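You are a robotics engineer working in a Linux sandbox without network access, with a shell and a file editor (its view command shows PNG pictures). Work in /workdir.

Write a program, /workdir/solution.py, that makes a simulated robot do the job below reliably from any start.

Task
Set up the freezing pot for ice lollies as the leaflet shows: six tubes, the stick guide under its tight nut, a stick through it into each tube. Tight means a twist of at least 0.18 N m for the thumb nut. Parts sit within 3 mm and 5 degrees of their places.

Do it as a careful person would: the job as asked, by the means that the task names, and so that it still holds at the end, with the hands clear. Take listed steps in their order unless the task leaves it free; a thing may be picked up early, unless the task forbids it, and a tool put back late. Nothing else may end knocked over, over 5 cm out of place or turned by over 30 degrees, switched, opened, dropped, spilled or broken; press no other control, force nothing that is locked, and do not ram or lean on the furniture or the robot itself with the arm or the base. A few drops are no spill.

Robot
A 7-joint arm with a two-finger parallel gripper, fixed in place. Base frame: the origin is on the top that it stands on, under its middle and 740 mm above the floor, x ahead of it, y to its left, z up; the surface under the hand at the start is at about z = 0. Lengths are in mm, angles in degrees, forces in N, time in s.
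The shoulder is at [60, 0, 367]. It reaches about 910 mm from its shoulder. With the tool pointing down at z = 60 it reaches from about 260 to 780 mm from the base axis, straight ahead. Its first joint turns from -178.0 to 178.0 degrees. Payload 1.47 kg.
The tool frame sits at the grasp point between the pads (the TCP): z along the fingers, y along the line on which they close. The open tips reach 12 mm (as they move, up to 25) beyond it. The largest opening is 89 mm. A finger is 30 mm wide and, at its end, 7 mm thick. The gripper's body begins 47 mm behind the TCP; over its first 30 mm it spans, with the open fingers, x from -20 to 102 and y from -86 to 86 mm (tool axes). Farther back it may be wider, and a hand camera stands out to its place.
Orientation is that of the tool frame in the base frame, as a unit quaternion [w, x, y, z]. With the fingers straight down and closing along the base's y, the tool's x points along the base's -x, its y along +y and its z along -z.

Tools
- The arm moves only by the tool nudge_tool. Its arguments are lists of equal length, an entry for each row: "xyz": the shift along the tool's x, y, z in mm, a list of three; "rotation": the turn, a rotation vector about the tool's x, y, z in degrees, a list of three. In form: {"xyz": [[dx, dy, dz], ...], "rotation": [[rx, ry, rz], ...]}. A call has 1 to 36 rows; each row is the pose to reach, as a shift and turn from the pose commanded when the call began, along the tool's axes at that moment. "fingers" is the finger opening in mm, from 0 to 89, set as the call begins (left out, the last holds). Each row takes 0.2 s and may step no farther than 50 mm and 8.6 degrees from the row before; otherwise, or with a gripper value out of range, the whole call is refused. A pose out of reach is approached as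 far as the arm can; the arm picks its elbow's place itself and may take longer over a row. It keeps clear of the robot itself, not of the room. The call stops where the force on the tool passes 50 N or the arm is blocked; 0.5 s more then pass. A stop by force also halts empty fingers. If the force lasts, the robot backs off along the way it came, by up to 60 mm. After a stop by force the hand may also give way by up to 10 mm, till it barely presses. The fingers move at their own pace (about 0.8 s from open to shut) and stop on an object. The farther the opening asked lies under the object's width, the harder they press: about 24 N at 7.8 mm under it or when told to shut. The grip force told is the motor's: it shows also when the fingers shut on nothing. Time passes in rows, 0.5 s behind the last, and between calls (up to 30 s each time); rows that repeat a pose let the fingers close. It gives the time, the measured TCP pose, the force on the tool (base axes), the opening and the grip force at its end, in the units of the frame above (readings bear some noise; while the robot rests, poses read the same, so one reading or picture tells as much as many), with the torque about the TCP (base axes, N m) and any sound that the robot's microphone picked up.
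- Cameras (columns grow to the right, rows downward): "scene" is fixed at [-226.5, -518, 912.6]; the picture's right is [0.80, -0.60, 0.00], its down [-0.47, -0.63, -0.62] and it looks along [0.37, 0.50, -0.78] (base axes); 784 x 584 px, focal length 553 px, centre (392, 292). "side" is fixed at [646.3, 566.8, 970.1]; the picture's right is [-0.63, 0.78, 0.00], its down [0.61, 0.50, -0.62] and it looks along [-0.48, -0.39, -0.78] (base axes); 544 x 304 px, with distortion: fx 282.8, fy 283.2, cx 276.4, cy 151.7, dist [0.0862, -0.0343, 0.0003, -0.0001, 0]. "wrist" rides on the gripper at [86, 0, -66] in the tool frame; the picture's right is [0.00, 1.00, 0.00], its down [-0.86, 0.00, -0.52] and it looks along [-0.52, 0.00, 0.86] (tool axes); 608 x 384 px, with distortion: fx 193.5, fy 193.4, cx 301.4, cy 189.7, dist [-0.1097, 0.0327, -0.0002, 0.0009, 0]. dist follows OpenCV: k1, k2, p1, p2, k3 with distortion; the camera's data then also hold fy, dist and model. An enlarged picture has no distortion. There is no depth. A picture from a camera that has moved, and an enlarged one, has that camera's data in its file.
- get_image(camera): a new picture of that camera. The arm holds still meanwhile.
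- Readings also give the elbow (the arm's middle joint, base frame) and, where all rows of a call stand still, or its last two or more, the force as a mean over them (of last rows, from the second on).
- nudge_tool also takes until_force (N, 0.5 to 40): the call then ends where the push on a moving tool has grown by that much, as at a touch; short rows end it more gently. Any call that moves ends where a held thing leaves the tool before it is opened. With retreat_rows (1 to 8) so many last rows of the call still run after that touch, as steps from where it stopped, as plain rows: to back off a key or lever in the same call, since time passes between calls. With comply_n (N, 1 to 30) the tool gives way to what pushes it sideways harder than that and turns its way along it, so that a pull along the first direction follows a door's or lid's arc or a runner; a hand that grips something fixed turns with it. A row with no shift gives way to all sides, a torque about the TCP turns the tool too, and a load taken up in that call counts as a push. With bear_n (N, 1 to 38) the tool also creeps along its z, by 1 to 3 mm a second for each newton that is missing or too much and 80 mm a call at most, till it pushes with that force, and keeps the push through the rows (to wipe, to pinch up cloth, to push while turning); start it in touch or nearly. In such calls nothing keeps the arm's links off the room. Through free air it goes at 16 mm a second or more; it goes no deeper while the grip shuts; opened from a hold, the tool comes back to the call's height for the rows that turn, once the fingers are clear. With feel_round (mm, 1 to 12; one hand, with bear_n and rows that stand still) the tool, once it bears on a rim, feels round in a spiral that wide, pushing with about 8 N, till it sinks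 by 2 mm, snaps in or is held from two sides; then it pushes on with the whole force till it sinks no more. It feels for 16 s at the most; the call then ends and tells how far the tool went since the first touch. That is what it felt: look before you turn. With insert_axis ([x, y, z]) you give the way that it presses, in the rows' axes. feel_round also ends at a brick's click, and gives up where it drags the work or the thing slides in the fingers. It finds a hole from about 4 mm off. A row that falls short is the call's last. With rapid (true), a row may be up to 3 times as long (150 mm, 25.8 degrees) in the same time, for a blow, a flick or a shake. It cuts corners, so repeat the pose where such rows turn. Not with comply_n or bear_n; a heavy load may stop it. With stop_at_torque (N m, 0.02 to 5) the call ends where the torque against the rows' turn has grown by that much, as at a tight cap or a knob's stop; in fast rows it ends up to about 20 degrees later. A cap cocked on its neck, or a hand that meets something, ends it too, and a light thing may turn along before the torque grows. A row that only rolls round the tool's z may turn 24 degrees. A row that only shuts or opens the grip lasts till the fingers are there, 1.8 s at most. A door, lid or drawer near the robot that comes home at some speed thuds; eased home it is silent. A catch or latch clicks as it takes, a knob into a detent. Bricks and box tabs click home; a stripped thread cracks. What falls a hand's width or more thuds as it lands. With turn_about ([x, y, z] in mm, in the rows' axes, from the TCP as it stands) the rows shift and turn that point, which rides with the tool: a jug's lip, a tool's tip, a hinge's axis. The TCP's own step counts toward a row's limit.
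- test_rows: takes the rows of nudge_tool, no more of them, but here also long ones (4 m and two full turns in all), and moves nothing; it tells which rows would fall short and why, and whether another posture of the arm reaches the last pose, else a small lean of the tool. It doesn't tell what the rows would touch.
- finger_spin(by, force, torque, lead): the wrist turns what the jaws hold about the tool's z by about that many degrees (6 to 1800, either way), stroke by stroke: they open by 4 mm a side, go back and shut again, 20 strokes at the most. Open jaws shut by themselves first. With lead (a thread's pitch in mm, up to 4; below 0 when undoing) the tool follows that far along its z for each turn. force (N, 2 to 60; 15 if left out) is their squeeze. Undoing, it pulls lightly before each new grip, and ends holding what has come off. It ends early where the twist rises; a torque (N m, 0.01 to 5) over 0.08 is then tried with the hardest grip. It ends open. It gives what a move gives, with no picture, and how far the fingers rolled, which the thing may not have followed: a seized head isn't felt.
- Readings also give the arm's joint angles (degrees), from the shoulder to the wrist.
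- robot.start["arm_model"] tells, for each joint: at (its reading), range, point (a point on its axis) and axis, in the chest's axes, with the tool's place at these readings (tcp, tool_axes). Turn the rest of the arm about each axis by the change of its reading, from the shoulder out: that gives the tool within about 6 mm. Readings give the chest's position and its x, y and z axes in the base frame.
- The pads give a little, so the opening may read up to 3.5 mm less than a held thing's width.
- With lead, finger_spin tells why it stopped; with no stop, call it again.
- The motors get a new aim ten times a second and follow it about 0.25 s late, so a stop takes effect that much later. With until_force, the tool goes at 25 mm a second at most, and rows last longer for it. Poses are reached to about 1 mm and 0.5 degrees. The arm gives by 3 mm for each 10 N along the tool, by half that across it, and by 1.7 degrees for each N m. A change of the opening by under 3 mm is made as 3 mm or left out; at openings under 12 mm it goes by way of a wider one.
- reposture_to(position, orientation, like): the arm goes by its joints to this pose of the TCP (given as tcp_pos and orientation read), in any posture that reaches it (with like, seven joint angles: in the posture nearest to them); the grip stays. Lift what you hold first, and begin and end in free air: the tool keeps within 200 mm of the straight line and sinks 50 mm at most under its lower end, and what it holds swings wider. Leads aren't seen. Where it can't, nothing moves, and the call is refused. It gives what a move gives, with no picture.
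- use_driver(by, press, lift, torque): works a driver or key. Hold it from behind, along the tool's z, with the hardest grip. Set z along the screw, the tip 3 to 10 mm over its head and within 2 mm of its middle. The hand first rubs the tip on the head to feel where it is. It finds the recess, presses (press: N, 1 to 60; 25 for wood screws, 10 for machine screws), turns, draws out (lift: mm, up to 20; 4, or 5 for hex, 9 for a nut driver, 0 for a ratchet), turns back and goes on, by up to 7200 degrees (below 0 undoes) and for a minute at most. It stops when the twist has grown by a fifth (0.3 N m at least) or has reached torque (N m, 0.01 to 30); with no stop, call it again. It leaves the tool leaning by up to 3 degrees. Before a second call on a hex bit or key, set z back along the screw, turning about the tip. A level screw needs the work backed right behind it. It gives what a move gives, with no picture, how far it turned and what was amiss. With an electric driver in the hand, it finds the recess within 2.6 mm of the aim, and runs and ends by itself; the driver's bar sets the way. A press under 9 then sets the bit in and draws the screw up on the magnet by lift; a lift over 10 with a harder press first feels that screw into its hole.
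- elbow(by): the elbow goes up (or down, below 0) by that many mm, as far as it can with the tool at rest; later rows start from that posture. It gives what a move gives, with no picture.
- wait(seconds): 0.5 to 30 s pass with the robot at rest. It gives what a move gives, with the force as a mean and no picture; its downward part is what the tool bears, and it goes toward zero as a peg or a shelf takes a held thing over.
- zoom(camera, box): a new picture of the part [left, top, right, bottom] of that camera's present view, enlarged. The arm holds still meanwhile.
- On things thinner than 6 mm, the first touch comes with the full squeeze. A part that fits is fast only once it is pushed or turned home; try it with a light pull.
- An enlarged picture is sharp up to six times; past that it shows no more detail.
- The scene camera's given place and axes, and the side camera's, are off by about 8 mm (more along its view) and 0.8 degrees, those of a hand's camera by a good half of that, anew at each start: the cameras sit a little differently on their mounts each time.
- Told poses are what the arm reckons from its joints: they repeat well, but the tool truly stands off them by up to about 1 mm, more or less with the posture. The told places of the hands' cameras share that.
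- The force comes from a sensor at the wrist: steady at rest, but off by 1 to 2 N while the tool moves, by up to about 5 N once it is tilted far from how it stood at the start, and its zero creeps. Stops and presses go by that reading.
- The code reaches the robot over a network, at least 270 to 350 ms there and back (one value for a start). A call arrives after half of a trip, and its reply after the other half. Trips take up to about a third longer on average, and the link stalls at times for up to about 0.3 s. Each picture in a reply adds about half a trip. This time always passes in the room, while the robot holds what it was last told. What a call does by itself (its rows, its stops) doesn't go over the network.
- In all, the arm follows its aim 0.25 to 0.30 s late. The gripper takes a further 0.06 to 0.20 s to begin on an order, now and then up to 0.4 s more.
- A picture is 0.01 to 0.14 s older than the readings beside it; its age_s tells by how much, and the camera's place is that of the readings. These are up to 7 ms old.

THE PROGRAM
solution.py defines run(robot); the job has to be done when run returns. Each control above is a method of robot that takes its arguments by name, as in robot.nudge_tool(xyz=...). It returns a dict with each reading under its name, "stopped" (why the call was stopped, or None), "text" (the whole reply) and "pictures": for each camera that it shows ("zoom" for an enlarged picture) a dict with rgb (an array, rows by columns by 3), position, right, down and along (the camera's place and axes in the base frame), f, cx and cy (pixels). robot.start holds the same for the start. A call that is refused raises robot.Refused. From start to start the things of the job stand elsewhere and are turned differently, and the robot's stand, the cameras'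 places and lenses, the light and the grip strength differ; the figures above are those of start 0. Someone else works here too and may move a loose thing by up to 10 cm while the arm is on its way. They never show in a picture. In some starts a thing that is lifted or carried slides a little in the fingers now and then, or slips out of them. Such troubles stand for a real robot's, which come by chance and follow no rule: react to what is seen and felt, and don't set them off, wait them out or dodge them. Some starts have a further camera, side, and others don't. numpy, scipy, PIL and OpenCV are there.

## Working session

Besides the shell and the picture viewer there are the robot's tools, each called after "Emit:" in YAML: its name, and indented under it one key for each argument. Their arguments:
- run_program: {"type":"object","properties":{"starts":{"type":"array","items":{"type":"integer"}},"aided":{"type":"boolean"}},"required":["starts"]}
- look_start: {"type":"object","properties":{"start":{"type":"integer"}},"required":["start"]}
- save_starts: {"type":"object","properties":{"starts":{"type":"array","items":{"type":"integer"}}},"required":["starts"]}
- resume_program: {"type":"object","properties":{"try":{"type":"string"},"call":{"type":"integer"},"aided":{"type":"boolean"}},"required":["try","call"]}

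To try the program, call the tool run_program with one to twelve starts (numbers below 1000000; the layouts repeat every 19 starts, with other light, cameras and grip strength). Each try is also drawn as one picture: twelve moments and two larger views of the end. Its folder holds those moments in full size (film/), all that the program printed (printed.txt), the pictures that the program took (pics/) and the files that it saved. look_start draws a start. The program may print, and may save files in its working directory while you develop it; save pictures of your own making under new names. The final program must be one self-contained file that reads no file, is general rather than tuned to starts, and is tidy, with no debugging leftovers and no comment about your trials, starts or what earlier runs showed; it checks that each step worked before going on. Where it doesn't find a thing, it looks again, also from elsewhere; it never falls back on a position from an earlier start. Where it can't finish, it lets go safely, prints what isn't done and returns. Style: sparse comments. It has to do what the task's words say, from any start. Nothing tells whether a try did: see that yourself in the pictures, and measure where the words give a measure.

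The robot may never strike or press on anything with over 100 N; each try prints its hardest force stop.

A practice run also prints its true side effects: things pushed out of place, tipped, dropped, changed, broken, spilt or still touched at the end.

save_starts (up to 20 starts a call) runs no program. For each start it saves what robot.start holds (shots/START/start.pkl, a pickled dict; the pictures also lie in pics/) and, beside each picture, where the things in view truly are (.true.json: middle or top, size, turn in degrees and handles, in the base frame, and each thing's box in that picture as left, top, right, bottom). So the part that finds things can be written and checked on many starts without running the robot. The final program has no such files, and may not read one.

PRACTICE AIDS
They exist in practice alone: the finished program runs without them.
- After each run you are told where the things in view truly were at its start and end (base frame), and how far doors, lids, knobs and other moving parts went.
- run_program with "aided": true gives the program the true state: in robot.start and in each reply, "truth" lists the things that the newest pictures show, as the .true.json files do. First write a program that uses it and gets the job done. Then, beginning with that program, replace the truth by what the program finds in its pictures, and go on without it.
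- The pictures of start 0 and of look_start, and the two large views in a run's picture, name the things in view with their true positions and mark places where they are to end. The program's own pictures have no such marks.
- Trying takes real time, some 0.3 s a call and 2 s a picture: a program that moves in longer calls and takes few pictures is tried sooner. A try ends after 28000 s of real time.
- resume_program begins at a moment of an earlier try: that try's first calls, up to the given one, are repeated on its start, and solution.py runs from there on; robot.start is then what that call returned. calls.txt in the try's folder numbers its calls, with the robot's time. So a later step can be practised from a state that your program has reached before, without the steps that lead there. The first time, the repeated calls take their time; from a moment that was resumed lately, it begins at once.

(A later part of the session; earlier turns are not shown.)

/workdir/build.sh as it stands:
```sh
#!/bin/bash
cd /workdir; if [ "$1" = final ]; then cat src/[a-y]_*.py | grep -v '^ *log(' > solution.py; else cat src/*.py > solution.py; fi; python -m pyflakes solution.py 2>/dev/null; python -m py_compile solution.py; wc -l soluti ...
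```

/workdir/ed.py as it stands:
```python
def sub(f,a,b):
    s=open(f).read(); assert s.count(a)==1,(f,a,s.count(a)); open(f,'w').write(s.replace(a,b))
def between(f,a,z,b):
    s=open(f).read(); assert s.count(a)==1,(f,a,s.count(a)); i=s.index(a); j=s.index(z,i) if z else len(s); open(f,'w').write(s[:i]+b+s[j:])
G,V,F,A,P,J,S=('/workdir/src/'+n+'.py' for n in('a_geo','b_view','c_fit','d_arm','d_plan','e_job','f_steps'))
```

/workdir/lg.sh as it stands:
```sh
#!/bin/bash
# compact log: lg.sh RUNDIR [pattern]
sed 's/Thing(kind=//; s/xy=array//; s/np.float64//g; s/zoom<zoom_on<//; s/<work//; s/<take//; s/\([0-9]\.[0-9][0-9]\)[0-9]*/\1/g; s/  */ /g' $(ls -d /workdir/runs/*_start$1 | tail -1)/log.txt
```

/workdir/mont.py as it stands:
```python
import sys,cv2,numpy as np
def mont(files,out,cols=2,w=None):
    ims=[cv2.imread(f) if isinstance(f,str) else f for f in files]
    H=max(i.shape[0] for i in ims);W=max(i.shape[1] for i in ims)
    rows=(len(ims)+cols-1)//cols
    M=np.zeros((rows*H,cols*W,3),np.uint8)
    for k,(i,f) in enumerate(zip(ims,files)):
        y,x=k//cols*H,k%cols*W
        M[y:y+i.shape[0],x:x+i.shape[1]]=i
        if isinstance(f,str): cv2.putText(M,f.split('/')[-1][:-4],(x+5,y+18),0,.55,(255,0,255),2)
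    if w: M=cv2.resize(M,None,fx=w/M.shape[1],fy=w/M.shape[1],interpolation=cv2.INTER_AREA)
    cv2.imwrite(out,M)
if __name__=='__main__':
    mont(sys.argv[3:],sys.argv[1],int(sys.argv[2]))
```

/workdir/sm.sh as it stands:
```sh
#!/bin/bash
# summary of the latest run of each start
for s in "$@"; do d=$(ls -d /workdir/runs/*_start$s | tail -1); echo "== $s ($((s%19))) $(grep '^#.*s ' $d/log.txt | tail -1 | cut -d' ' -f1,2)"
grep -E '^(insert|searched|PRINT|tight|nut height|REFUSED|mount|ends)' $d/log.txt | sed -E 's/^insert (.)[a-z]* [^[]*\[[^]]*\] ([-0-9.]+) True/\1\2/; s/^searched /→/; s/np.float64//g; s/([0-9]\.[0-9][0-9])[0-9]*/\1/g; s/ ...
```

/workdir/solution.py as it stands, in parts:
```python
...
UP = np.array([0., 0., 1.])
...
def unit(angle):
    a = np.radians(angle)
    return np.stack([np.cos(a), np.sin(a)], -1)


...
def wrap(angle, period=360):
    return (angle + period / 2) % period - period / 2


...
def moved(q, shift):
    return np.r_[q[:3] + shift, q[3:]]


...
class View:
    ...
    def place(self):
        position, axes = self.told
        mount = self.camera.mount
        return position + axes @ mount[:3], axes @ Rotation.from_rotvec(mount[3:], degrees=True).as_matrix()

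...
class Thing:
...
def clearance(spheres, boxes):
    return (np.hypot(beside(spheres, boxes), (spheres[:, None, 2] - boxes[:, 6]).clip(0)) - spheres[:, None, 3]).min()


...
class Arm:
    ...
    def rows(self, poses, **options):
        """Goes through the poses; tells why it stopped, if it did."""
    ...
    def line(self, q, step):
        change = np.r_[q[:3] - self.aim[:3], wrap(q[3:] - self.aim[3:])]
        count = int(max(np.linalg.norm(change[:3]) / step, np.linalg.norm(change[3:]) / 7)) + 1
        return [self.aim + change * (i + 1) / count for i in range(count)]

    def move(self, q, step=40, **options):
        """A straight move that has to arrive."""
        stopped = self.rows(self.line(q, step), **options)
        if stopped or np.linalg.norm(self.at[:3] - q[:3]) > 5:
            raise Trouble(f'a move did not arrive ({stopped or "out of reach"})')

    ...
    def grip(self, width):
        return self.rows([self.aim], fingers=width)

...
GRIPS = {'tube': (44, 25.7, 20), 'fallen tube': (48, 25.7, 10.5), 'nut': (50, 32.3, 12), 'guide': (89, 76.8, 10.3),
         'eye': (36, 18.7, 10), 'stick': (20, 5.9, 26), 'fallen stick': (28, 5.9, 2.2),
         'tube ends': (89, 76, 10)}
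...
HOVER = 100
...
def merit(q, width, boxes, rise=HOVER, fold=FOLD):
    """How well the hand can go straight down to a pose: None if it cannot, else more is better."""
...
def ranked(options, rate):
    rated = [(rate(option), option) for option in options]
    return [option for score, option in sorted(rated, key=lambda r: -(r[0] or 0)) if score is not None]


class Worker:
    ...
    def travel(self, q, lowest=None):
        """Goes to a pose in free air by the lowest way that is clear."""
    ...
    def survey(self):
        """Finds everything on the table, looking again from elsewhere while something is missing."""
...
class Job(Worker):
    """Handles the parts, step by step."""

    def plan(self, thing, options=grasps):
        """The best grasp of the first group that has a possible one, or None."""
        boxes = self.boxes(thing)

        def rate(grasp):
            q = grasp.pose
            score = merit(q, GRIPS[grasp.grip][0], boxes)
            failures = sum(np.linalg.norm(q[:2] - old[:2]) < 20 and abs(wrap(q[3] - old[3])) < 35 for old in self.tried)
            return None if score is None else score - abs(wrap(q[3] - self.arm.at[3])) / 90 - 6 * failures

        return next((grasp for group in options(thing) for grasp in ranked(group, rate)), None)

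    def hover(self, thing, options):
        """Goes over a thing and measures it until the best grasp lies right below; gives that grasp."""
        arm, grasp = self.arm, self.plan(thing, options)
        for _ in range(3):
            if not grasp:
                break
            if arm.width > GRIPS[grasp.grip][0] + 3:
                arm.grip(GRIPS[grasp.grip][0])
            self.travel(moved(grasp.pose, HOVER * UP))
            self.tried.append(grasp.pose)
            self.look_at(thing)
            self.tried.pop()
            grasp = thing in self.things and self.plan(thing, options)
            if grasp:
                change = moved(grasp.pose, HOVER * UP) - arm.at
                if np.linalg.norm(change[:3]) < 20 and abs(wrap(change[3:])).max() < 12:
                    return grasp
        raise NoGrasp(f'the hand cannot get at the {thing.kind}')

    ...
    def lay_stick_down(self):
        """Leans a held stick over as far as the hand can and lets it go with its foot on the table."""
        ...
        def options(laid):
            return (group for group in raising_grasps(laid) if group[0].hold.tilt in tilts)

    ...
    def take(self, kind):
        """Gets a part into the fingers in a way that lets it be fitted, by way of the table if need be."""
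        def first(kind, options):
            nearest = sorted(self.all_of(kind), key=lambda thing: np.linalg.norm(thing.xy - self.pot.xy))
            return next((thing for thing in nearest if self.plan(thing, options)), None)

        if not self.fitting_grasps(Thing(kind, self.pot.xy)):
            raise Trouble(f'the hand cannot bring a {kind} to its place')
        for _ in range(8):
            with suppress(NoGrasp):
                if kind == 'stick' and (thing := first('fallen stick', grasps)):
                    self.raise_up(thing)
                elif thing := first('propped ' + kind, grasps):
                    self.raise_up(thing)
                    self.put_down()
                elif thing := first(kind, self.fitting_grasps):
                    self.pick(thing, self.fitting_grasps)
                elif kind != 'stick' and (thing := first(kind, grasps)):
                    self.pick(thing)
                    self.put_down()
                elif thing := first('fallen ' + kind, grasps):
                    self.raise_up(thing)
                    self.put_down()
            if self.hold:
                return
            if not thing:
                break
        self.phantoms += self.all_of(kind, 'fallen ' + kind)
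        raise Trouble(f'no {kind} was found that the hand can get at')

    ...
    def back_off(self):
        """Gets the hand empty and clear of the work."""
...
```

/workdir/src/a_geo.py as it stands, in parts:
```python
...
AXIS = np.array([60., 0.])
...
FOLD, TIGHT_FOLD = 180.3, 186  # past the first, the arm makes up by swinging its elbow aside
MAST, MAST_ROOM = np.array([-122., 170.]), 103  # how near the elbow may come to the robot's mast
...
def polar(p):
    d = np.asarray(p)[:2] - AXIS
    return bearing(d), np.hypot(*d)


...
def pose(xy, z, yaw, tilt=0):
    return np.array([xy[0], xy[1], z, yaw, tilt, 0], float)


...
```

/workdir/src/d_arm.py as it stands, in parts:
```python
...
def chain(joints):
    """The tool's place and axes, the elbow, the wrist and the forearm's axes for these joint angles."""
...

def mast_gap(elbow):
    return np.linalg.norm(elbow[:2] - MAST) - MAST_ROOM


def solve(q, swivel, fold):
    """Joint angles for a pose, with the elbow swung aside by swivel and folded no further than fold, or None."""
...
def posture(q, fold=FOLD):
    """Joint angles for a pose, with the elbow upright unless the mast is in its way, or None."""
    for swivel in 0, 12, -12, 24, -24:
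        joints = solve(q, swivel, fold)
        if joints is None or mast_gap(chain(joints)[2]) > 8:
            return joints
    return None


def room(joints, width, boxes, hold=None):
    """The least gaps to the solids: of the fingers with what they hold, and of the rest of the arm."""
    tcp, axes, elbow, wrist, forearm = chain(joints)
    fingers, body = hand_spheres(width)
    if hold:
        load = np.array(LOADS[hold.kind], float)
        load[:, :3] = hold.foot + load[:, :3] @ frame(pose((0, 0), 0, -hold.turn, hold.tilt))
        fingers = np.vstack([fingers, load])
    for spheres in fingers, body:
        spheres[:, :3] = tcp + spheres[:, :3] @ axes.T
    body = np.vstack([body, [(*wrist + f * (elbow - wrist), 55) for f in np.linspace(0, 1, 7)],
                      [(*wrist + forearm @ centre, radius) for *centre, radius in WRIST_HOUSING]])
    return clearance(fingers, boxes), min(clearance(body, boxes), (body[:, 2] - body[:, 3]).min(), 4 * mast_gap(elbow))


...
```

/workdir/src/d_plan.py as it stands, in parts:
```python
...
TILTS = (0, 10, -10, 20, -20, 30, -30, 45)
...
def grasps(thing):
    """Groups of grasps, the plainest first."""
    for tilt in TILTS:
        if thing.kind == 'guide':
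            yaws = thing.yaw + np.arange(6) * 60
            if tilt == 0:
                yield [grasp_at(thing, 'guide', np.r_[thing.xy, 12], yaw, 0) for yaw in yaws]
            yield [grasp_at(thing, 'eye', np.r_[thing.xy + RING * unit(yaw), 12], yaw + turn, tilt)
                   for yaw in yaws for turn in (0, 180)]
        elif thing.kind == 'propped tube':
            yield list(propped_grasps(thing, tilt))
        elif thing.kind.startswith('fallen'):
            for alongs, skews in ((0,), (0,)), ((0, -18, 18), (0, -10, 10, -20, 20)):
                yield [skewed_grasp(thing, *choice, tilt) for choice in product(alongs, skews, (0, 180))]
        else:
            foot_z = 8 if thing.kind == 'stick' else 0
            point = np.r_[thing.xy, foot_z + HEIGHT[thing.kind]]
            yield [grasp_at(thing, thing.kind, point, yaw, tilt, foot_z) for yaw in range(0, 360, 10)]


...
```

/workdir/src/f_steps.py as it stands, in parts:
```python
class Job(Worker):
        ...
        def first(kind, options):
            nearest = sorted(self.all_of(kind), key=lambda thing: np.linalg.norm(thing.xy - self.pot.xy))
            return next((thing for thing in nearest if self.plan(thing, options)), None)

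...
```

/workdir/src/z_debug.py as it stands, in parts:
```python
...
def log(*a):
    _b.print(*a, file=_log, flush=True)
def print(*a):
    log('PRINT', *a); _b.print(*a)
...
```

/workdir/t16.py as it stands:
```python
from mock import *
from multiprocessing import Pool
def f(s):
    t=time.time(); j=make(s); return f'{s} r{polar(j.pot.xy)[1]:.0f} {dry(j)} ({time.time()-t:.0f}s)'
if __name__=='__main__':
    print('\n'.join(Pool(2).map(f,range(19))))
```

View /tmp/mast.png

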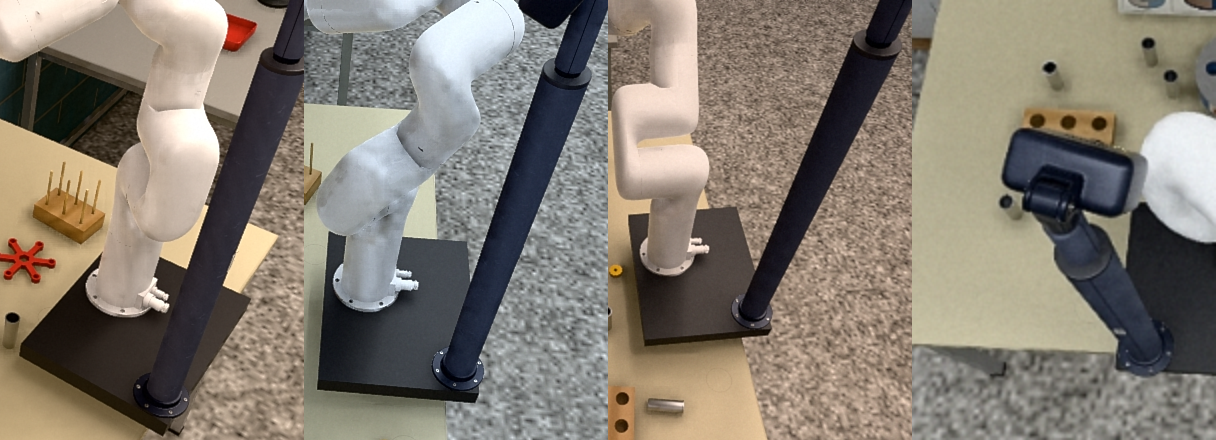

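```bash
cd /workdir && cat > t44.py <<'EOF'
from lib import *
from scipy.optimize import differential_evolution
L=[l.split() for l in open('runs/033_start149/log.txt') if l[:2] in('OK','NO')]
ok=[np.array(l[8:15],float) for l in L if l[0]=='OK']; no=[np.array(l[1:8],float) for l in L if l[0]=='NO']
asked=[np.array(l[1:8],float) for l in L if l[0]=='OK']
def fr(j):
    p,ax,el,wr,fo=chain(j)
    R=Rotation.from_euler('ZYZ',j[:3],degrees=True).as_matrix()
    return el,R
def arr(J): 
    e,R=zip(*map(fr,J)); return np.array(e),np.array(R)
O,N,K=arr(ok),arr(no),arr(asked)
def gaps(D,x):
    e,R=D; m=x[:2]
    g=[np.linalg.norm((e+R@np.array(o))[:,:2]-m,axis=1)-r for o,r in (((0,x[2],0),x[3]),((x[4],x[5],x[6]),x[7]))]
    return np.min(g,0)
def cost(x): return (gaps(N,x).clip(0)**2).sum()*3+((-gaps(O,x)).clip(0)**2).sum()
r=differential_evolution(cost,[(-130,-115),(160,180),(-20,20),(70,120),(-1,1),(-160,-40),(-1,1),(40,120)],seed=0,maxiter=300,tol=1e-4)
print(r.x,r.fun); print(np.sort(gaps(N,r.x)).round()); print(np.sort(gaps(O,r.x))[:20].round())
for off,room_ in (-80,103),(-90,103),(-70,110),(-100,95),(-110,88):
    x=np.array([-122,170,0,103,0,off,0,room_]); print(off,room_,np.sort(gaps(N,x))[-8:].round(),np.sort(gaps(O,x))[:12].round())
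for j in [-89,-54,10,167],[-86,-50,15,163],[-72,-37,26,153],[-58,-42,-7,166],[-42,-42,-3,165],[-56,-45,11,163],[-68.6,-54,23,170]:
    print(j,gaps(arr([np.r_[j,0,0,0]]),r.x))
EOF
python t44.py
```

```text
[-115.    180.     15.83   97.61    1.    -91.44   -1.     94.89] 285.502833037582
[-16. -15. -14. -14. -13. -12. -11. -11. -10. -10.  -9.  -9.  -9.  -9.  -8.  -7.  -7.  -7.  -6.  -4.  -4.  -3.  -2.  -2.  -1.  -0.   0.   0.   2.   7.]
[-7. -6. -3. -3. -2. -2. -2. -1. -0. -0. -0.  0.  0.  0.  0.  1.  1.  1.  1.  1.]
-80 103 [-5. -5. -4. -1. -1. -0.  1. 17.] [-20. -18. -15. -13. -11. -10.  -9.  -9.  -9.  -7.  -7.  -6.]
-90 103 [-9. -7. -5. -4. -1. -1.  1.  9.] [-18. -18. -15. -14. -13. -13. -12. -12. -11. -11.  -9.  -9.]
-70 110 [-4. -4. -4. -1. -1.  1.  3. 18.] [-28. -24. -23. -20. -20. -15. -12. -11. -11. -11. -11. -10.]
-100 95 [-7. -5. -5. -4. -1. -1.  1.  9.] [-14. -13. -13. -12. -11.  -9.  -9.  -9.  -9.  -7.  -7.  -7.]
-110 88 [-7. -5. -4. -1. -1.  1.  5.  8.] [-17. -16. -13. -12. -11.  -9.  -9.  -9.  -7.  -5.  -5.  -5.]
[-89, -54, 10, 167] [-2.91]
[-86, -50, 15, 163] [-5.8]
[-72, -37, 26, 153] [35.89]
[-58, -42, -7, 166] [-2.43]
[-42, -42, -3, 165] [-3.53]
[-56, -45, 11, 163] [1.8]
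[-68.6, -54, 23, 170] [-38.37]
```

```bash
cd /workdir && cat > /tmp/e6.py <<'EOF'
from ed import *
sub(A,'''def mast_gap(elbow):
    return np.linalg.norm(elbow[:2] - MAST) - MAST_ROOM
''','''def mast_gap(joints):
    """How far the elbow, with its housing to one side, keeps from the robot's mast."""
    ends = Rotation.from_euler('ZYZ', joints[:3], degrees=True).apply([(52.5, 0, 293), (52.5, -92, 293)])
    return np.linalg.norm(AXIS + ends[:, :2] - MAST, axis=1).min() - MAST_ROOM
''')
sub(A,"mast_gap(chain(joints)[2]) > 8","mast_gap(joints) > 8")
sub(A,"4 * mast_gap(elbow))","4 * mast_gap(joints))")
sub(A,"for swivel in 0, 12, -12, 24, -24:","for swivel in 0, 12, -12, 24, -24, 36, -36:")
EOF
python /tmp/e6.py; cat > t45.py <<'EOF'
from lib import *
for xy in (86,-170),(45,-187),(103,-211),(62,-228),(203,-116),(210,-160),(180,-27),(245,-171):
    for z in 128,228,270:
        q=pose(xy,z,polar(xy)[0]); j=posture(q)
        print(xy,z,None if j is None else j.round(), [None if (k:=solve(q,s,FOLD)) is None else round(mast_gap(k)) for s in (-48,-36,-24,-12,0,12,24,36,48)])
EOF
python t45.py;  OMP_NUM_THREADS=1 python t16.py
```

```text
(86, -170) 128 None [None, None, None, None, None, None, None, None, None]
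(86, -170) 228 [-88. -68.   9. 179.   9.  69.  -6.] [141, 95, 51, 12, -19, -46, -63, -53, -74]
(86, -170) 270 [-88. -69.   7. 172.   7.  77.  -6.] [143, 98, 55, 15, -17, -45, -64, -52, -76]
(45, -187) 128 None [214, None, None, None, None, None, None, None, -81]
(45, -187) 228 [-95. -61.  -0. 177.  -0.  64.   0.] [197, 150, 104, 62, 25, -9, -39, -58, -52]
(45, -187) 270 [-95. -63.   0. 171.  -0.  73.   0.] [199, 153, 109, 68, 30, -6, -38, -59, -52]
(103, -211) 128 [-78. -24.   0. 180.   0.  24.   0.] [209, 163, 118, 75, 39, 15, 12, 15, 19]
(103, -211) 228 [-99. -53.  24. 172.  22.  60. -17.] [157, 102, 49, -2, -49, -83, -58, -76, -47]
(103, -211) 270 [-99. -57.  20. 167.  18.  69. -16.] [153, 100, 48, -3, -51, -93, -62, -86, -52]
(62, -228) 128 [-89. -20.  -0. 177.   0.  23.  -0.] [244, 194, 143, 92, 45, 8, -9, -2, -4]
(62, -228) 228 [-101.  -46.   14.  171.   12.   56.   -9.] [199, 144, 88, 35, -14, -61, -89, -65, -76]
(62, -228) 270 [-101.  -51.   11.  165.    9.   65.   -8.] [195, 142, 88, 37, -13, -60, -98, -66, -84]
(203, -116) 128 None [None, None, None, None, None, None, None, None, None]
(203, -116) 228 [-15. -67. -28. 176. -27.  71.  22.] [-25, -75, -78, -76, -81, -44, -2, 41, 85]
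(203, -116) 270 [-14. -69. -23. 170. -22.  78.  21.] [-27, -77, -80, -79, -85, -45, -2, 42, 86]
(210, -160) 128 [-47. -23.  -0. 179.   0.  24.   0.] [135, 111, 97, 91, 81, 82, 96, 117, 143]
(210, -160) 228 [-15. -56. -35. 170. -32.  64.  26.] [48, -2, -37, -36, -37, -31, 2, 45, 90]
(210, -160) 270 [-15. -59. -29. 165. -26.  72.  24.] [38, -14, -55, -52, -53, -45, -7, 38, 85]
(180, -27) 128 None [None, None, None, None, None, None, None, None, None]
(180, -27) 228 None [None, None, None, None, None, None, None, None, None]
(180, -27) 270 [-13. -89.  -0. 176.   0.  92.   0.] [None, None, None, None, 45, None, None, None, None]
(245, -171) 128 [-43. -15.  -0. 173.   0.  22.   0.] [163, 144, 135, 128, 122, 129, 146, 169, 194]
(245, -171) 228 [-28. -39. -16. 167. -13.  52.  10.] [72, 30, 7, 12, 7, 20, 53, 94, 138]
(245, -171) 270 [-16. -47. -25. 161. -20.  64.  18.] [55, 9, -18, -9, -14, 1, 38, 83, 129]
0 r334 t t10 t t t F F50 t g n-20 n T160 s s s s s s (12s)
1 r513 t t t t10 t t g n T160 s s s s s s (11s)
2 r542 t t t t t F-20 F50 t g n-20 n T160 s s10 s10 s10 s20 s20 (11s)
3 r353 t t t t t t20 e g n T160 s s s s s s (11s)
4 r316 t t t t t t10 e g n T160 s s s s s s (11s)
5 r260 t10 t t t t t e g n T160 s10 s s s s s (12s)
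6 r454 t t t t t10 t20 e g n T160 s s s s s s (10s)
7 r334 t t10 t t t t30 g n T160 s s s s s s (11s)
8 r342 t t t t t t g n-10 n T160 s s s s s s (11s)
9 r386 t t t t t t g n10 n T160 s s s s s s (11s)
10 r462 t t t10 t t t10 e g n T160 s s s s s s (11s)
11 r314 t t t t t t g n T160 s s s s s s (11s)
12 r364 t t t10 t t t g n T160 s s s s s s (11s)
13 r321 t t t t t t g n T160 s s s10 s s s (12s)
14 r215 t20 t10 t10 t t t10 g n T160 s20 s10 s10 s s s (12s)
15 r279 t t t t t t e-10 g n T160 s s s s s s (11s)
16 r428 t t t t t10 t g n T160 s s s-10 s s s10 (12s)
17 r290 t t t t t t g n-20 n T160 s s s s s s (11s)
18 r344 t t t t t t g n T160 s s s s s s (10s)
```

```bash
cd /workdir && cat > /tmp/e7.py <<'EOF'
from ed import *
between(S,"    def plan(self, thing, options=grasps):","    def hover(",'''    def failures(self, xy):
        """The grasps that have come to nothing near this place."""
        return [old for old in self.tried if np.linalg.norm(xy - old[:2]) < 20]

    def plan(self, thing, options=grasps):
        """The best grasp of the first group that has a possible one, or None."""
        boxes = self.boxes(thing)

        def rate(grasp):
            q = grasp.pose
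            failures = sum(abs(wrap(q[3] - old[3])) < 35 and q[4] == old[4] for old in self.failures(q[:2]))
            score = merit(q, GRIPS[grasp.grip][0], boxes) if failures < 2 else None
            return None if score is None else score - abs(wrap(q[3] - self.arm.at[3])) / 90 - 6 * failures

        return next((grasp for group in options(thing) for grasp in ranked(group, rate)), None)

''')
sub(S,'''            self.travel(moved(grasp.pose, HOVER * UP))
            self.tried.append(grasp.pose)
''','''            self.tried.append(grasp.pose)
            self.travel(moved(grasp.pose, HOVER * UP))
''')
sub(S,"key=lambda thing: np.linalg.norm(thing.xy - self.pot.xy))","key=lambda thing: (len(self.failures(thing.xy)), np.linalg.norm(thing.xy - self.pot.xy)))")
sub(S,'''        if self.hold:
            self.lay_stick_down()''','''        azimuth, radius = polar(arm.aim)
        if radius < 330 and arm.aim[2] > 230:
            arm.rows(arm.line(moved(arm.aim, np.r_[(330 - radius) * unit(azimuth), 0]), 20))
        if self.hold:
            self.lay_stick_down()''')
EOF
python /tmp/e7.py; cat > dev/reach.py <<'EOF'


def _run(robot):
    job = Job(robot); job.survey(); arm = job.arm
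    rng = np.random.default_rng(int(job.pot.xy[0])); n = 0
    while n < 45:
        az = rng.uniform(-115, 115) if rng.random() < .4 else rng.uniform(-110, -15); xy = AXIS + rng.uniform(130, 300) * unit(az)
        kind = rng.choice(['stick', 'tube', 'nut'], p=[.5, .3, .2]); thing = Thing(kind, xy)
        if clearance(np.array([[*xy, 0, 15]]), job.boxes()) < 10: continue
        grasp = job.plan(thing)
        if not grasp: continue
        n += 1; q = grasp.pose; tag = f'CASE {kind} az{az:.0f} r{polar(xy)[1]:.0f} dy{wrap(q[3] - az):.0f} t{q[4]:.0f} {posture(moved(q, HOVER * UP)).round().tolist()}'
        try:
            arm.grip(GRIPS[grasp.grip][0]); job.travel(moved(q, HOVER * UP)); arm.move(moved(q, HOVER * UP))
            arm.move(moved(q, 40 * UP), 10); arm.move(q, 8); low = arm.joints.round().tolist(); arm.move(moved(q, HOVER * UP), 15)
            job.look_at_pot = None
            job.travel(pose(job.pot.xy, 270, polar(job.pot.xy)[0]))
            log(tag, 'ok', low, posture(q).round().tolist())
        except Trouble as e:
            log(tag, 'BAD', e)
            job.back_off()
EOF
./build.sh && cat dev/reach.py >> solution.py; OMP_NUM_THREADS=1 python t39.py
```

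```text
1612 solution.py
6
0 out az-22 r703 z80 dy28 t45 [ -36.   58.    0.   64. -124.  -35.   97.] there is no clear way
2 in az38 r665 z80 dy-34 t45 [ 54.  52.   0.  77. 115. -37. -80.] there is no clear way
2 out az69 r737 z80 dy31 t60 [ 52.  66.   0.  65. -90. -40.  61.] there is no clear way
2 in az69 r737 z80 dy31 t60 [ 52.  66.   0.  65. -90. -40.  61.] there is no clear way
2 pot az69 r737 z80 dy31 t60 [ 52.  66.   0.  65. -90. -40.  61.] there is no clear way
15 out az-20 r719 z80 dy25 t50 [ -35.   57.    0.   72. -104.  -30.   78.] there is no clear way
```

Emit:
run_program:
  starts: [147,133]
  aided: true

```text
start 147: the program ran to its end; ended at 1098 s after 574 calls; force stops 0; side effects: none; picture: runs/034_start147/film.png
truly, at the start (base frame, mm): freezing pot middle [260.0, 80.0, 56.0], turned 142.0 degrees; lolly tube middle [372.0, 355.0, 38.0], turned 8.0 degrees; lolly tube middle [710.0, 330.0, 38.0], turned 157.0 degrees; lolly tube middle [525.0, 95.0, 38.0], turned 168.0 degrees; lolly tube middle [470.0, 115.0, 38.0], turned -153.0 degrees; lolly tube middle [427.0, 21.0, 38.0], turned -180.0 degrees; lolly tube middle [290.0, -101.0, 38.0], turned 83.0 degrees; stick guide middle [210.0, -208.0, 6.0], turned -123.0 degrees; bamboo stick middle [47.0, -328.0, 68.0], turned -121.0 degrees; bamboo stick middle [24.0, -366.0, 68.0], turned -121.0 degrees; bamboo stick middle [85.0, -352.0, 68.0], turned -121.0 degrees; bamboo stick middle [62.0, -389.0, 68.0], turned -121.0 degrees; bamboo stick middle [124.0, -375.0, 68.0], turned -121.0 degrees; bamboo stick middle [101.0, -413.0, 68.0], turned -121.0 degrees; thumb nut middle [394.0, -85.0, 7.0], turned 157.0 degrees; leaflet middle [484.0, -291.0, 133.0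], turned -129.0 degrees
truly, at the end (base frame, mm): freezing pot middle [260.0, 80.0, 56.0], turned 142.0 degrees; lolly tube middle [372.0, 355.0, 38.0], turned 8.0 degrees; lolly tube middle [710.0, 330.0, 38.0], turned 157.0 degrees; lolly tube middle [525.0, 95.0, 38.0], turned 168.0 degrees; lolly tube middle [470.0, 115.0, 38.0], turned -153.0 degrees; lolly tube middle [427.0, 21.0, 38.0], turned -180.0 degrees; lolly tube middle [290.0, -101.0, 38.0], turned 83.0 degrees; stick guide middle [210.0, -208.0, 6.0], turned -123.0 degrees; bamboo stick middle [47.0, -328.0, 68.0], turned -121.0 degrees; bamboo stick middle [24.0, -366.0, 68.0], turned -121.0 degrees; bamboo stick middle [85.0, -352.0, 68.0], turned -121.0 degrees; bamboo stick middle [62.0, -389.0, 68.0], turned -121.0 degrees; bamboo stick middle [124.0, -375.0, 68.0], turned -121.0 degrees; bamboo stick middle [101.0, -413.0, 68.0], turned -121.0 degrees; thumb nut middle [394.0, -85.0, 7.0], turned 157.0 degrees; tube block middle [559.0, 233.0, 16.0], turned -135.0 degrees

start 133: the program ran to its end; ended at 843 s after 432 calls; force stops 0; side effects: none; picture: runs/034_start133/film.png
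truly, at the start (base frame, mm): freezing pot middle [393.0, 31.0, 56.0], turned 169.0 degrees; lolly tube middle [499.0, 285.0, 38.0], turned -112.0 degrees; lolly tube middle [215.0, 125.0, 38.0], turned 127.0 degrees; lolly tube middle [168.0, 536.0, 38.0], turned 52.0 degrees; lolly tube middle [292.0, 226.0, 38.0], turned -58.0 degrees; lolly tube middle [104.0, 332.0, 13.0], turned 80.0 degrees; lolly tube middle [347.0, 198.0, 38.0], turned 94.0 degrees; stick guide middle [424.0, -226.0, 6.0], turned 90.0 degrees; bamboo stick middle [211.0, -402.0, 68.0], turned -96.0 degrees; bamboo stick middle [207.0, -446.0, 68.0], turned -96.0 degrees; bamboo stick middle [256.0, -407.0, 68.0], turned -96.0 degrees; bamboo stick middle [252.0, -450.0, 68.0], turned -96.0 degrees; bamboo stick middle [301.0, -411.0, 68.0], turned -96.0 degrees; bamboo stick middle [297.0, -455.0, 68.0], turned -96.0 degrees; thumb nut middle [180.0, -27.0, 7.0], turned -96.0 degrees; leaflet middle [642.0, 126.0, 133.0], turned -90.0 degrees
truly, at the end (base frame, mm): freezing pot middle [393.0, 31.0, 56.0], turned 169.0 degrees; lolly tube middle [499.0, 285.0, 38.0], turned -112.0 degrees; lolly tube middle [215.0, 125.0, 38.0], turned 127.0 degrees; lolly tube middle [168.0, 536.0, 38.0], turned 52.0 degrees; lolly tube middle [292.0, 226.0, 38.0], turned -58.0 degrees; lolly tube middle [104.0, 332.0, 13.0], turned 80.0 degrees; lolly tube middle [347.0, 198.0, 38.0], turned 94.0 degrees; stick guide middle [424.0, -226.0, 6.0], turned 90.0 degrees; bamboo stick middle [211.0, -402.0, 68.0], turned -96.0 degrees; bamboo stick middle [207.0, -446.0, 68.0], turned -96.0 degrees; bamboo stick middle [256.0, -407.0, 68.0], turned -96.0 degrees; bamboo stick middle [252.0, -450.0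, 68.0], turned -96.0 degrees; bamboo stick middle [301.0, -411.0, 68.0], turned -96.0 degrees; bamboo stick middle [297.0, -455.0, 68.0], turned -96.0 degrees; thumb nut middle [180.0, -27.0, 7.0], turned -96.0 degrees; leaflet middle [642.0, 126.0, 133.0], turned -90.0 degrees
```

```bash
cd /workdir && for s in 147 133; do ./lg.sh $s > /tmp/l.txt; grep -c 'CASE.* ok' /tmp/l.txt; grep -E "CASE.*BAD|REFUSED|CRASH" /tmp/l.txt | sed 's/\.0//g' | cut -c1-200; done; cat > t46.py <<'EOF'
import re,glob,numpy as np,ast
for f in glob.glob('runs/034*/log.txt'):
    for l in open(f):
        if l.startswith('CASE') and ' ok ' in l:
            a=[np.array(ast.literal_eval(x)) for x in re.findall(r'\[[^\]]*\]',l)]
            if np.abs(a[1]-a[2]).max()>25: print(l.replace('.0','').strip())
EOF
python t46.py | head -20
```

```text
45
43
CASE stick az-37 r167 dy107 t20 [-90, -59, 32, 170, 38, 86, -157] BAD there is no clear way
CASE stick az-58 r191 dy118 t10 [-89, -54, 23, 171, 27, 71, -147] BAD there is no clear way
CASE stick az-27 r179 dy137 t10 [-14, -55, -23, 172, -12, 69, -131] ok [-11, -31, -33, 180, -18, 38, -133] [-32, -28, -0, 180, 10, 37, -151]
CASE stick az-50 r168 dy-0 t-10 [-20, -59, -32, 171, -25, 76, 24] ok [-22, -34, -42, 178, -34, 44, 22] [-50, -29, 0, 180, 0, 39, 0]
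CASE stick az-29 r179 dy139 t10 [-15, -55, -23, 172, -13, 69, -132] ok [-12, -30, -33, 179, -19, 37, -134] [-34, -28, -0, 180, 10, 37, -152]
CASE stick az-43 r215 dy3 t0 [-22, -53, -24, 172, -22, 61, 15] ok [-24, -26, -30, 179, -29, 26, 15] [-43, -24, -0, 180, 0, 24, -3]
CASE stick az-34 r213 dy84 t10 [-14, -58, -34, 173, -21, 61, -74] ok [-10, -31, -48, 180, -29, 28, -78] [-38, -25, -0, 180, 23, 27, -109]
CASE stick az-76 r228 dy6 t0 [-100, -49, 26, 170, 23, 58, -24] ok [-96, -21, 28, 176, 25, 24, -22] [-76, -20, -0, 177, -0, 23, -6]
CASE nut az-18 r205 dy-92 t10 [-12, -26, -0, 180, -21, 29, 116] ok [33, 26, -49, 172, -49, -13, 145] [9, 21, 0, 172, 45, -12, 74]
CASE tube az-51 r172 dy31 t-10 [-24, -49, -29, 176, -28, 62, -5] ok [-20, -11, -38, 179, -36, 22, -2] [-50, -10, -0, 180, -16, 19, -15]
CASE tube az-45 r173 dy15 t-10 [-19, -47, -30, 175, -26, 61, 7] ok [-14, -10, -38, 178, -27, 22, 5] [-44, -9, 0, 179, -7, 20, -7]
CASE stick az-71 r184 dy131 t10 [-101, -54, 23, 171, 25, 72, -158] ok [-98, -29, 30, 178, 35, 40, -161] [-77, -27, -0, 180, 12, 36, -147]
CASE stick az-24 r201 dy104 t10 [-13, -54, -24, 172, -10, 63, -101] ok [-8, -29, -34, 180, -13, 30, -106] [-29, -26, -0, 179, 19, 31, -126]
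CASE stick az-72 r180 dy2 t-10 [-94, -52, 24, 170, 18, 71, -18] ok [-91, -28, 28, 178, 21, 39, -15] [-71, -26, -0, 178, -0, 38, -1]
CASE stick az-26 r182 dy136 t10 [-12, -54, -23, 171, -12, 68, -130] ok [-9, -30, -33, 179, -18, 37, -132] [-31, -27, -0, 179, 11, 36, -150]
```

```bash
cd /workdir && cat > /tmp/e8.py <<'EOF'
from ed import *
sub(P,'''    """Groups of grasps, the plainest first."""
    for tilt in TILTS:
''','''    """Groups of grasps, the plainest first: the hand leans out toward far things and back toward near ones."""
    outward = polar(thing.xy)[1] > 330
    for tilt in sorted(TILTS, key=lambda tilt: (abs(tilt), (tilt > 0) != outward)):
''')
EOF
python /tmp/e8.py; ./build.sh; OMP_NUM_THREADS=1 python t16.py; cat t17.py; cat t36.py | head -30
```

```text
1613 solution.py
0 r334 t t-10 t t t F F50 t g n-20 n T160 s s s s s s (13s)
1 r513 t t t t10 t t g n T160 s s s s s s (11s)
2 r542 t t t t t F-20 F50 t g n-20 n T160 s s10 s10 s10 s20 s20 (12s)
3 r353 t t t t t t20 e g n T160 s s s s s s (12s)
4 r316 t t t t t t10 e g n T160 s s s s s s (12s)
5 r260 t10 t t t t t e g n T160 s10 s s s s s (13s)
6 r454 t t t t t10 t20 e g n T160 s s s s s s (11s)
7 r334 t t-10 t t t t30 g n T160 s s s s s s (12s)
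8 r342 t t t t t t g n-10 n T160 s s s s s s (12s)
9 r386 t t t t t t g n10 n T160 s s s s s s (12s)
10 r462 t t t10 t t t10 e g n T160 s s s s s s (12s)
11 r314 t t t t t t g n T160 s s s s s s (12s)
12 r364 t t t-10 t t t g n T160 s s s s s s (11s)
13 r321 t t t t t t g n T160 s s s-10 s s s (12s)
14 r215 t20 t-10 t10 t t t10 g n T160 s-20 s10 s10 s s s (12s)
15 r279 t t t t t t e-10 g n T160 s s s s s s (12s)
16 r428 t t t t t10 t g n T160 s s s-10 s s s-10 (13s)
17 r290 t t t t t t g n-20 n T160 s s s s s s (12s)
18 r344 t t t t t t g n T160 s s s s s s (11s)
# dry runs with one thing displaced by up to 10 cm
from mock import *
from multiprocessing import Pool
def f(n):
    rng=np.random.default_rng(n); s=n%19; T=layout(s); kind=['pot','nut','guide','tube','stick block'][n//19%5]
    c=[t for t in T if t.kind==kind]
    if not c: return None
    t=c[rng.integers(len(c))]; rad={'pot':90,'nut':17,'guide':66,'tube':14,'stick block':70}[kind]
    others=[u for u in T if u is not t and not(kind=='stick block' and u.kind=='stick')]
    bx=np.array([b for u in others for b in solids(u)]+[(0,0,0,0,0,95,100)],float)
    for _ in range(50):
        d=rng.uniform(50,100)*unit(rng.uniform(0,360))
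        if clearance(np.array([[*(t.xy+d),0,rad]]),bx)>10 and (t.xy+d)[0]>rad-40: break
    else: return None
    for u in T:
        if u not in others: u.xy=u.xy+d
    j=make(s,T); r=dry(j)
    if '!!' in r: return f'{s} {kind} -> {t.xy.round()} r{polar(t.xy)[1]:.0f} {r[r.index("!!"):]}'
    return ''
if __name__=='__main__':
    R=[r for r in Pool(2).map(f,range(95*2)) if r is not None]; print(len(R)); print('\n'.join(r for r in R if r))
from mock import *
from multiprocessing import Pool
def f(s):
    out=[]
    for d in (0,0),(-70,0),(70,0),(0,70),(0,-70):
        j=make(s); j.pot.xy=j.pot.xy+d; j.things=[t for t in j.things if t.kind in('leaflet','tube block','stick block')]
        if clearance(np.array([[*j.pot.xy,0,90]]),j.boxes()[:-4])<0: continue
        j.tubes=set(range(6)); j.guide_on=j.nut_on=j.tight=True
        order=sorted(range(6),key=j.distance_of); o=''
        holds=[g.hold for g, in raising_grasps(Thing('fallen stick',np.array([400.,0])))][::2]
        for n in range(6):
            j.sticks=set(order[:n]); w=[bool(j.way_in(h)) for h in holds]; o+='-AB*'[w[0]+2*(w[2] or w[3])]
        j.sticks=set(order[:5]); j.things.append(Thing('fallen stick',j.free_spots(62)[0],30)); 
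        out.append(f'r{polar(j.pot.xy)[1]:.0f} {o} {dry(j)}')
    return f'{s} '+' | '.join(out)
if __name__=='__main__':
    print('\n'.join(Pool(2).map(f,range(19))))
```

```bash
cd /workdir && (OMP_NUM_THREADS=1 nohup python t17.py > /tmp/t17.out 2>&1 &) ; ./sm.sh 145 148 151 142 147 133 | cut -c1-420 | head -4; grep -h -E "^searched" runs/031*/log.txt | tr '\n' ' '
```

```text
== 145 (12) #398 825s
cal [1. 1. 1. 1. 1.] [0.05 0.07];t0.2;t-0.2;t-0.1;t0.0;t-0.4;t-0.3;g-0.1;n6.3;→0.2;tight [0.33];nut height -1.25;s-0.3;s0.1;s-0.1;s-0.3;s-0.3;s-0.4;PRINT Done.;
== 148 (15) #418 877s
cal [1. 1. 1. 1. 1.] [0.4 0.78];t0.2;t0.0;t0.1;t-0.2;t-0.3;t-0.3;g8.0;n1.6;tight [0.31];nut height -1.25;s2.1;s0.0;s-0.1;s-0.2;s-0.3;s-0.5;PRINT Done.;
searched -0.1 searched -0.3 searched 0.2 searched -0.2 searched -1.2 searched -1.7 searched -1.3 searched -1.0 searched -2.3 searched -0.4 searched 5.0 searched 0.4 searched 1.1 searched 0.0 searched -0.2 
```

Emit:
run_program:
  starts: [165,168,155,154,157]

```text
start 165: the program ran to its end; ended at 795 s after 399 calls; force stops 0; side effects: none; picture: runs/035_start165/film.png
truly, at the start (base frame, mm): freezing pot middle [319.0, 189.0, 56.0], turned 167.0 degrees; lolly tube middle [393.0, 555.0, 38.0], turned -163.0 degrees; lolly tube middle [142.0, 482.0, 38.0], turned -113.0 degrees; lolly tube middle [84.0, 606.0, 38.0], turned 153.0 degrees; lolly tube middle [419.0, 408.0, 38.0], turned -29.0 degrees; lolly tube middle [287.0, 404.0, 38.0], turned 52.0 degrees; lolly tube middle [156.0, 342.0, 38.0], turned 37.0 degrees; stick guide middle [465.0, -43.0, 6.0], turned -116.0 degrees; bamboo stick middle [203.0, -116.0, 68.0], turned -80.0 degrees; bamboo stick middle [210.0, -160.0, 68.0], turned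 -80.0 degrees; bamboo stick middle [247.0, -109.0, 68.0], turned -80.0 degrees; bamboo stick middle [254.0, -152.0, 68.0], turned -80.0 degrees; bamboo stick middle [291.0, -101.0, 68.0], turned -80.0 degrees; bamboo stick middle [299.0, -144.0, 68.0], turned -80.0 degrees; thumb nut middle [378.0, 630.0, 7.0], turned -144.0 degrees; leaflet middle [581.0, 310.0, 133.0], turned -93.0 degrees
truly, at the end (base frame, mm): freezing pot middle [318.0, 189.0, 56.0], turned 166.0 degrees; lolly tube middle [373.0, 176.0, 46.0], turned 153.0 degrees; lolly tube middle [303.0, 243.0, 46.0], turned -117.0 degrees; lolly tube middle [357.0, 230.0, 46.0], turned 109.0 degrees; lolly tube middle [335.0, 136.0, 46.0], turned 0.0 degrees; lolly tube middle [279.0, 149.0, 46.0], turned 23.0 degrees; lolly tube middle [264.0, 202.0, 46.0], turned -17.0 degrees; stick guide middle [319.0, 189.0, 91.0], turned -73.0 degrees; bamboo stick middle [334.0, 136.0, 72.0], turned -24.0 degrees; bamboo stick middle [357.0, 229.0, 72.0], turned -5.0 degrees; bamboo stick middle [263.0, 202.0, 72.0], turned -13.0 degrees; bamboo stick middle [373.0, 176.0, 72.0], turned -33.0 degrees; bamboo stick middle [279.0, 148.0, 72.0], turned -22.0 degrees; bamboo stick middle [302.0, 242.0, 72.0], turned -12.0 degrees; thumb nut middle [318.0, 189.0, 104.0], turned -165.0 degrees; leaflet middle [581.0, 310.0, 133.0], turned -93.0 degrees
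Done.

start 168: the program ran to its end; ended at 1242 s after 635 calls; force stops 0; side effects: none; picture: runs/035_start168/film.png
truly, at the start (base frame, mm): freezing pot middle [482.0, -74.0, 56.0], turned -142.0 degrees; lolly tube middle [578.0, 417.0, 38.0], turned -49.0 degrees; lolly tube middle [414.0, 159.0, 38.0], turned -171.0 degrees; lolly tube middle [762.0, 73.0, 38.0], turned -51.0 degrees; lolly tube middle [353.0, 8.0, 38.0], turned -21.0 degrees; lolly tube middle [758.0, 202.0, 38.0], turned -15.0 degrees; lolly tube middle [577.0, 164.0, 38.0], turned -61.0 degrees; stick guide middle [309.0, -219.0, 6.0], turned -125.0 degrees; bamboo stick middle [86.0, -170.0, 68.0], turned -157.0 degrees; bamboo stick middle [45.0, -187.0, 68.0], turned -157.0 degrees; bamboo stick middle [103.0, -211.0, 68.0], turned -157.0 degrees; bamboo stick middle [62.0, -228.0, 68.0], turned -157.0 degrees; bamboo stick middle [120.0, -253.0, 68.0], turned -157.0 degrees; bamboo stick middle [80.0, -270.0, 68.0], turned -157.0 degrees; thumb nut middle [302.0, 166.0, 7.0], turned 24.0 degrees; tube block middle [665.0, 269.0, 16.0], turned -135.0 degrees
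truly, at the end (base frame, mm): freezing pot middle [482.0, -74.0, 56.0], turned -142.0 degrees; lolly tube middle [535.0, -95.0, 46.0], turned -101.0 degrees; lolly tube middle [439.0, -108.0, 46.0], turned 177.0 degrees; lolly tube middle [490.0, -130.0, 46.0], turned -100.0 degrees; lolly tube middle [431.0, -53.0, 46.0], turned -27.0 degrees; lolly tube middle [527.0, -39.0, 46.0], turned 4.0 degrees; lolly tube middle [476.0, -18.0, 46.0], turned -122.0 degrees; stick guide middle [483.0, -73.0, 91.0], turned -143.0 degrees; bamboo stick middle [474.0, -18.0, 72.0], turned -87.0 degrees; bamboo stick middle [534.0, -95.0, 72.0], turned -79.0 degrees; bamboo stick middle [430.0, -52.0, 72.0], turned -87.0 degrees; bamboo stick middle [489.0, -128.0, 72.0], turned -101.0 degrees; bamboo stick middle [438.0, -108.0, 72.0], turned -97.0 degrees; bamboo stick middle [526.0, -39.0, 72.0], turned -87.0 degrees; thumb nut middle [482.0, -74.0, 104.0], turned -25.0 degrees; leaflet middle [587.0, -310.0, 133.0], turned -130.0 degrees
Trouble: a tube is not in its hole
Trouble: no tube was found that the hand can get at
Trouble: no tube was found that the hand can get at
Trouble: no tube was found that the hand can get at
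Done.

start 155: the program ran to its end; ended at 912 s after 450 calls; force stops 0; side effects: none; picture: runs/035_start155/film.png
truly, at the start (base frame, mm): freezing pot middle [384.0, 139.0, 56.0], turned -4.0 degrees; lolly tube middle [650.0, 86.0, 38.0], turned 12.0 degrees; lolly tube middle [629.0, 15.0, 38.0], turned 67.0 degrees; lolly tube middle [600.0, 429.0, 38.0], turned -120.0 degrees; lolly tube middle [799.0, 188.0, 38.0], turned -125.0 degrees; lolly tube middle [540.0, 59.0, 38.0], turned -155.0 degrees; lolly tube middle [517.0, 394.0, 38.0], turned 32.0 degrees; stick guide middle [233.0, -26.0, 6.0], turned -135.0 degrees; bamboo stick middle [193.0, -299.0, 68.0], turned -112.0 degrees; bamboo stick middle [235.0, -316.0, 68.0], turned -112.0 degrees; bamboo stick middle [218.0, -357.0, 68.0], turned -112.0 degrees; bamboo stick middle [276.0, -333.0, 68.0], turned -112.0 degrees; bamboo stick middle [260.0, -374.0, 68.0], turned -112.0 degrees; thumb nut middle [513.0, 289.0, 7.0], turned -96.0 degrees
truly, at the end (base frame, mm): freezing pot middle [384.0, 140.0, 56.0], turned -4.0 degrees; lolly tube middle [353.0, 93.0, 46.0], turned 26.0 degrees; lolly tube middle [359.0, 189.0, 46.0], turned 161.0 degrees; lolly tube middle [415.0, 187.0, 46.0], turned -140.0 degrees; lolly tube middle [440.0, 135.0, 46.0], turned -160.0 degrees; lolly tube middle [328.0, 143.0, 46.0], turned -141.0 degrees; lolly tube middle [409.0, 89.0, 46.0], turned -47.0 degrees; stick guide middle [384.0, 140.0, 91.0], turned -124.0 degrees; bamboo stick middle [328.0, 143.0, 72.0], turned -26.0 degrees; bamboo stick middle [408.0, 89.0, 72.0], turned -39.0 degrees; bamboo stick middle [352.0, 93.0, 72.0], turned -26.0 degrees; bamboo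 stick middle [415.0, 185.0, 72.0], turned -26.0 degrees; bamboo stick middle [360.0, 189.0, 72.0], turned -39.0 degrees; bamboo stick middle [439.0, 135.0, 72.0], turned -23.0 degrees; thumb nut middle [384.0, 140.0, 104.0], turned -110.0 degrees; tube block middle [665.0, 269.0, 16.0], turned -135.0 degrees
Trouble: a move did not arrive (stopped in row 5: the held thing left the tool; the commanded pose is now the measured one)
Done.

start 154: the program ran to its end; ended at 899 s after 445 calls; force stops 0; side effects: none; picture: runs/035_start154/film.png
truly, at the start (base frame, mm): freezing pot middle [536.0, -259.0, 56.0], turned -126.0 degrees; lolly tube middle [320.0, -58.0, 38.0], turned -120.0 degrees; lolly tube middle [174.0, 53.0, 13.0], turned 145.0 degrees; lolly tube middle [527.0, -48.0, 38.0], turned 96.0 degrees; lolly tube middle [545.0, 137.0, 38.0], turned -56.0 degrees; lolly tube middle [496.0, 116.0, 38.0], turned -121.0 degrees; lolly tube middle [346.0, 249.0, 38.0], turned -21.0 degrees; stick guide middle [735.0, -158.0, 6.0], turned -66.0 degrees; bamboo stick middle [647.0, -412.0, 68.0], turned -27.0 degrees; bamboo stick middle [686.0, -432.0, 68.0], turned -27.0 degrees; bamboo stick middle [667.0, -372.0, 68.0], turned -27.0 degrees; bamboo stick middle [706.0, -392.0, 68.0], turned -27.0 degrees; bamboo stick middle [687.0, -332.0, 68.0], turned -27.0 degrees; bamboo stick middle [727.0, -351.0, 68.0], turned -27.0 degrees; thumb nut middle [182.0, -49.0, 7.0], turned 174.0 degrees; stick block middle [687.0, -382.0, 19.0], turned -27.0 degrees
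truly, at the end (base frame, mm): freezing pot middle [536.0, -259.0, 56.0], turned -126.0 degrees; lolly tube middle [514.0, -208.0, 46.0], turned -129.0 degrees; lolly tube middle [592.0, -265.0, 46.0], turned 96.0 degrees; lolly tube middle [480.0, -252.0, 46.0], turned 77.0 degrees; lolly tube middle [569.0, -214.0, 46.0], turned -55.0 degrees; lolly tube middle [503.0, -304.0, 46.0], turned -121.0 degrees; lolly tube middle [559.0, -310.0, 46.0], turned -135.0 degrees; stick guide middle [536.0, -259.0, 91.0], turned -66.0 degrees; bamboo stick middle [503.0, -304.0, 72.0], turned -18.0 degrees; bamboo stick middle [592.0, -265.0, 72.0], turned -9.0 degrees; bamboo stick middle [513.0, -207.0, 72.0], turned -24.0 degrees; bamboo stick middle [559.0, -309.0, 72.0], turned -24.0 degrees; bamboo stick middle [480.0, -253.0, 72.0], turned -24.0 degrees; bamboo stick middle [568.0, -213.0, 72.0], turned -24.0 degrees; thumb nut middle [536.0, -259.0, 104.0], turned -177.0 degrees; stick block middle [687.0, -382.0, 19.0], turned -26.0 degrees
Done.

start 157: the program ran to its end; ended at 835 s after 426 calls; force stops 0; side effects: none; picture: runs/035_start157/film.png
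truly, at the start (base frame, mm): freezing pot middle [312.0, -62.0, 56.0], turned -136.0 degrees; lolly tube middle [369.0, 147.0, 38.0], turned -94.0 degrees; lolly tube middle [451.0, -1.0, 38.0], turned 83.0 degrees; lolly tube middle [394.0, 209.0, 38.0], turned -111.0 degrees; lolly tube middle [514.0, 275.0, 38.0], turned -124.0 degrees; lolly tube middle [359.0, 84.0, 38.0], turned -120.0 degrees; lolly tube middle [748.0, 88.0, 38.0], turned -129.0 degrees; stick guide middle [144.0, -166.0, 6.0], turned -130.0 degrees; bamboo stick middle [67.0, -289.0, 68.0], turned -116.0 degrees; bamboo stick middle [48.0, -328.0, 68.0], turned -116.0 degrees; bamboo stick middle [107.0, -308.0, 68.0], turned -116.0 degrees; bamboo stick middle [88.0, -348.0, 68.0], turned -116.0 degrees; bamboo stick middle [148.0, -328.0, 68.0], turned -116.0 degrees; bamboo stick middle [129.0, -368.0, 68.0], turned -116.0 degrees; thumb nut middle [520.0, 94.0, 7.0], turned -158.0 degrees; leaflet middle [626.0, -196.0, 133.0], turned -154.0 degrees
truly, at the end (base frame, mm): freezing pot middle [312.0, -62.0, 56.0], turned -136.0 degrees; lolly tube middle [298.0, -7.0, 46.0], turned -146.0 degrees; lolly tube middle [258.0, -46.0, 46.0], turned 59.0 degrees; lolly tube middle [325.0, -116.0, 46.0], turned -173.0 degrees; lolly tube middle [352.0, -23.0, 46.0], turned -150.0 degrees; lolly tube middle [271.0, -100.0, 46.0], turned -126.0 degrees; lolly tube middle [366.0, -77.0, 46.0], turned -151.0 degrees; stick guide middle [312.0, -62.0, 91.0], turned -76.0 degrees; bamboo stick middle [297.0, -7.0, 72.0], turned -37.0 degrees; bamboo stick middle [366.0, -77.0, 72.0], turned -39.0 degrees; bamboo stick middle [271.0, -100.0, 72.0], turned -74.0 degrees; bamboo stick middle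 [351.0, -23.0, 72.0], turned -54.0 degrees; bamboo stick middle [258.0, -46.0, 72.0], turned -160.0 degrees; bamboo stick middle [326.0, -115.0, 72.0], turned -73.0 degrees; thumb nut middle [312.0, -62.0, 104.0], turned 148.0 degrees; leaflet middle [626.0, -196.0, 133.0], turned -154.0 degrees
Done.
```

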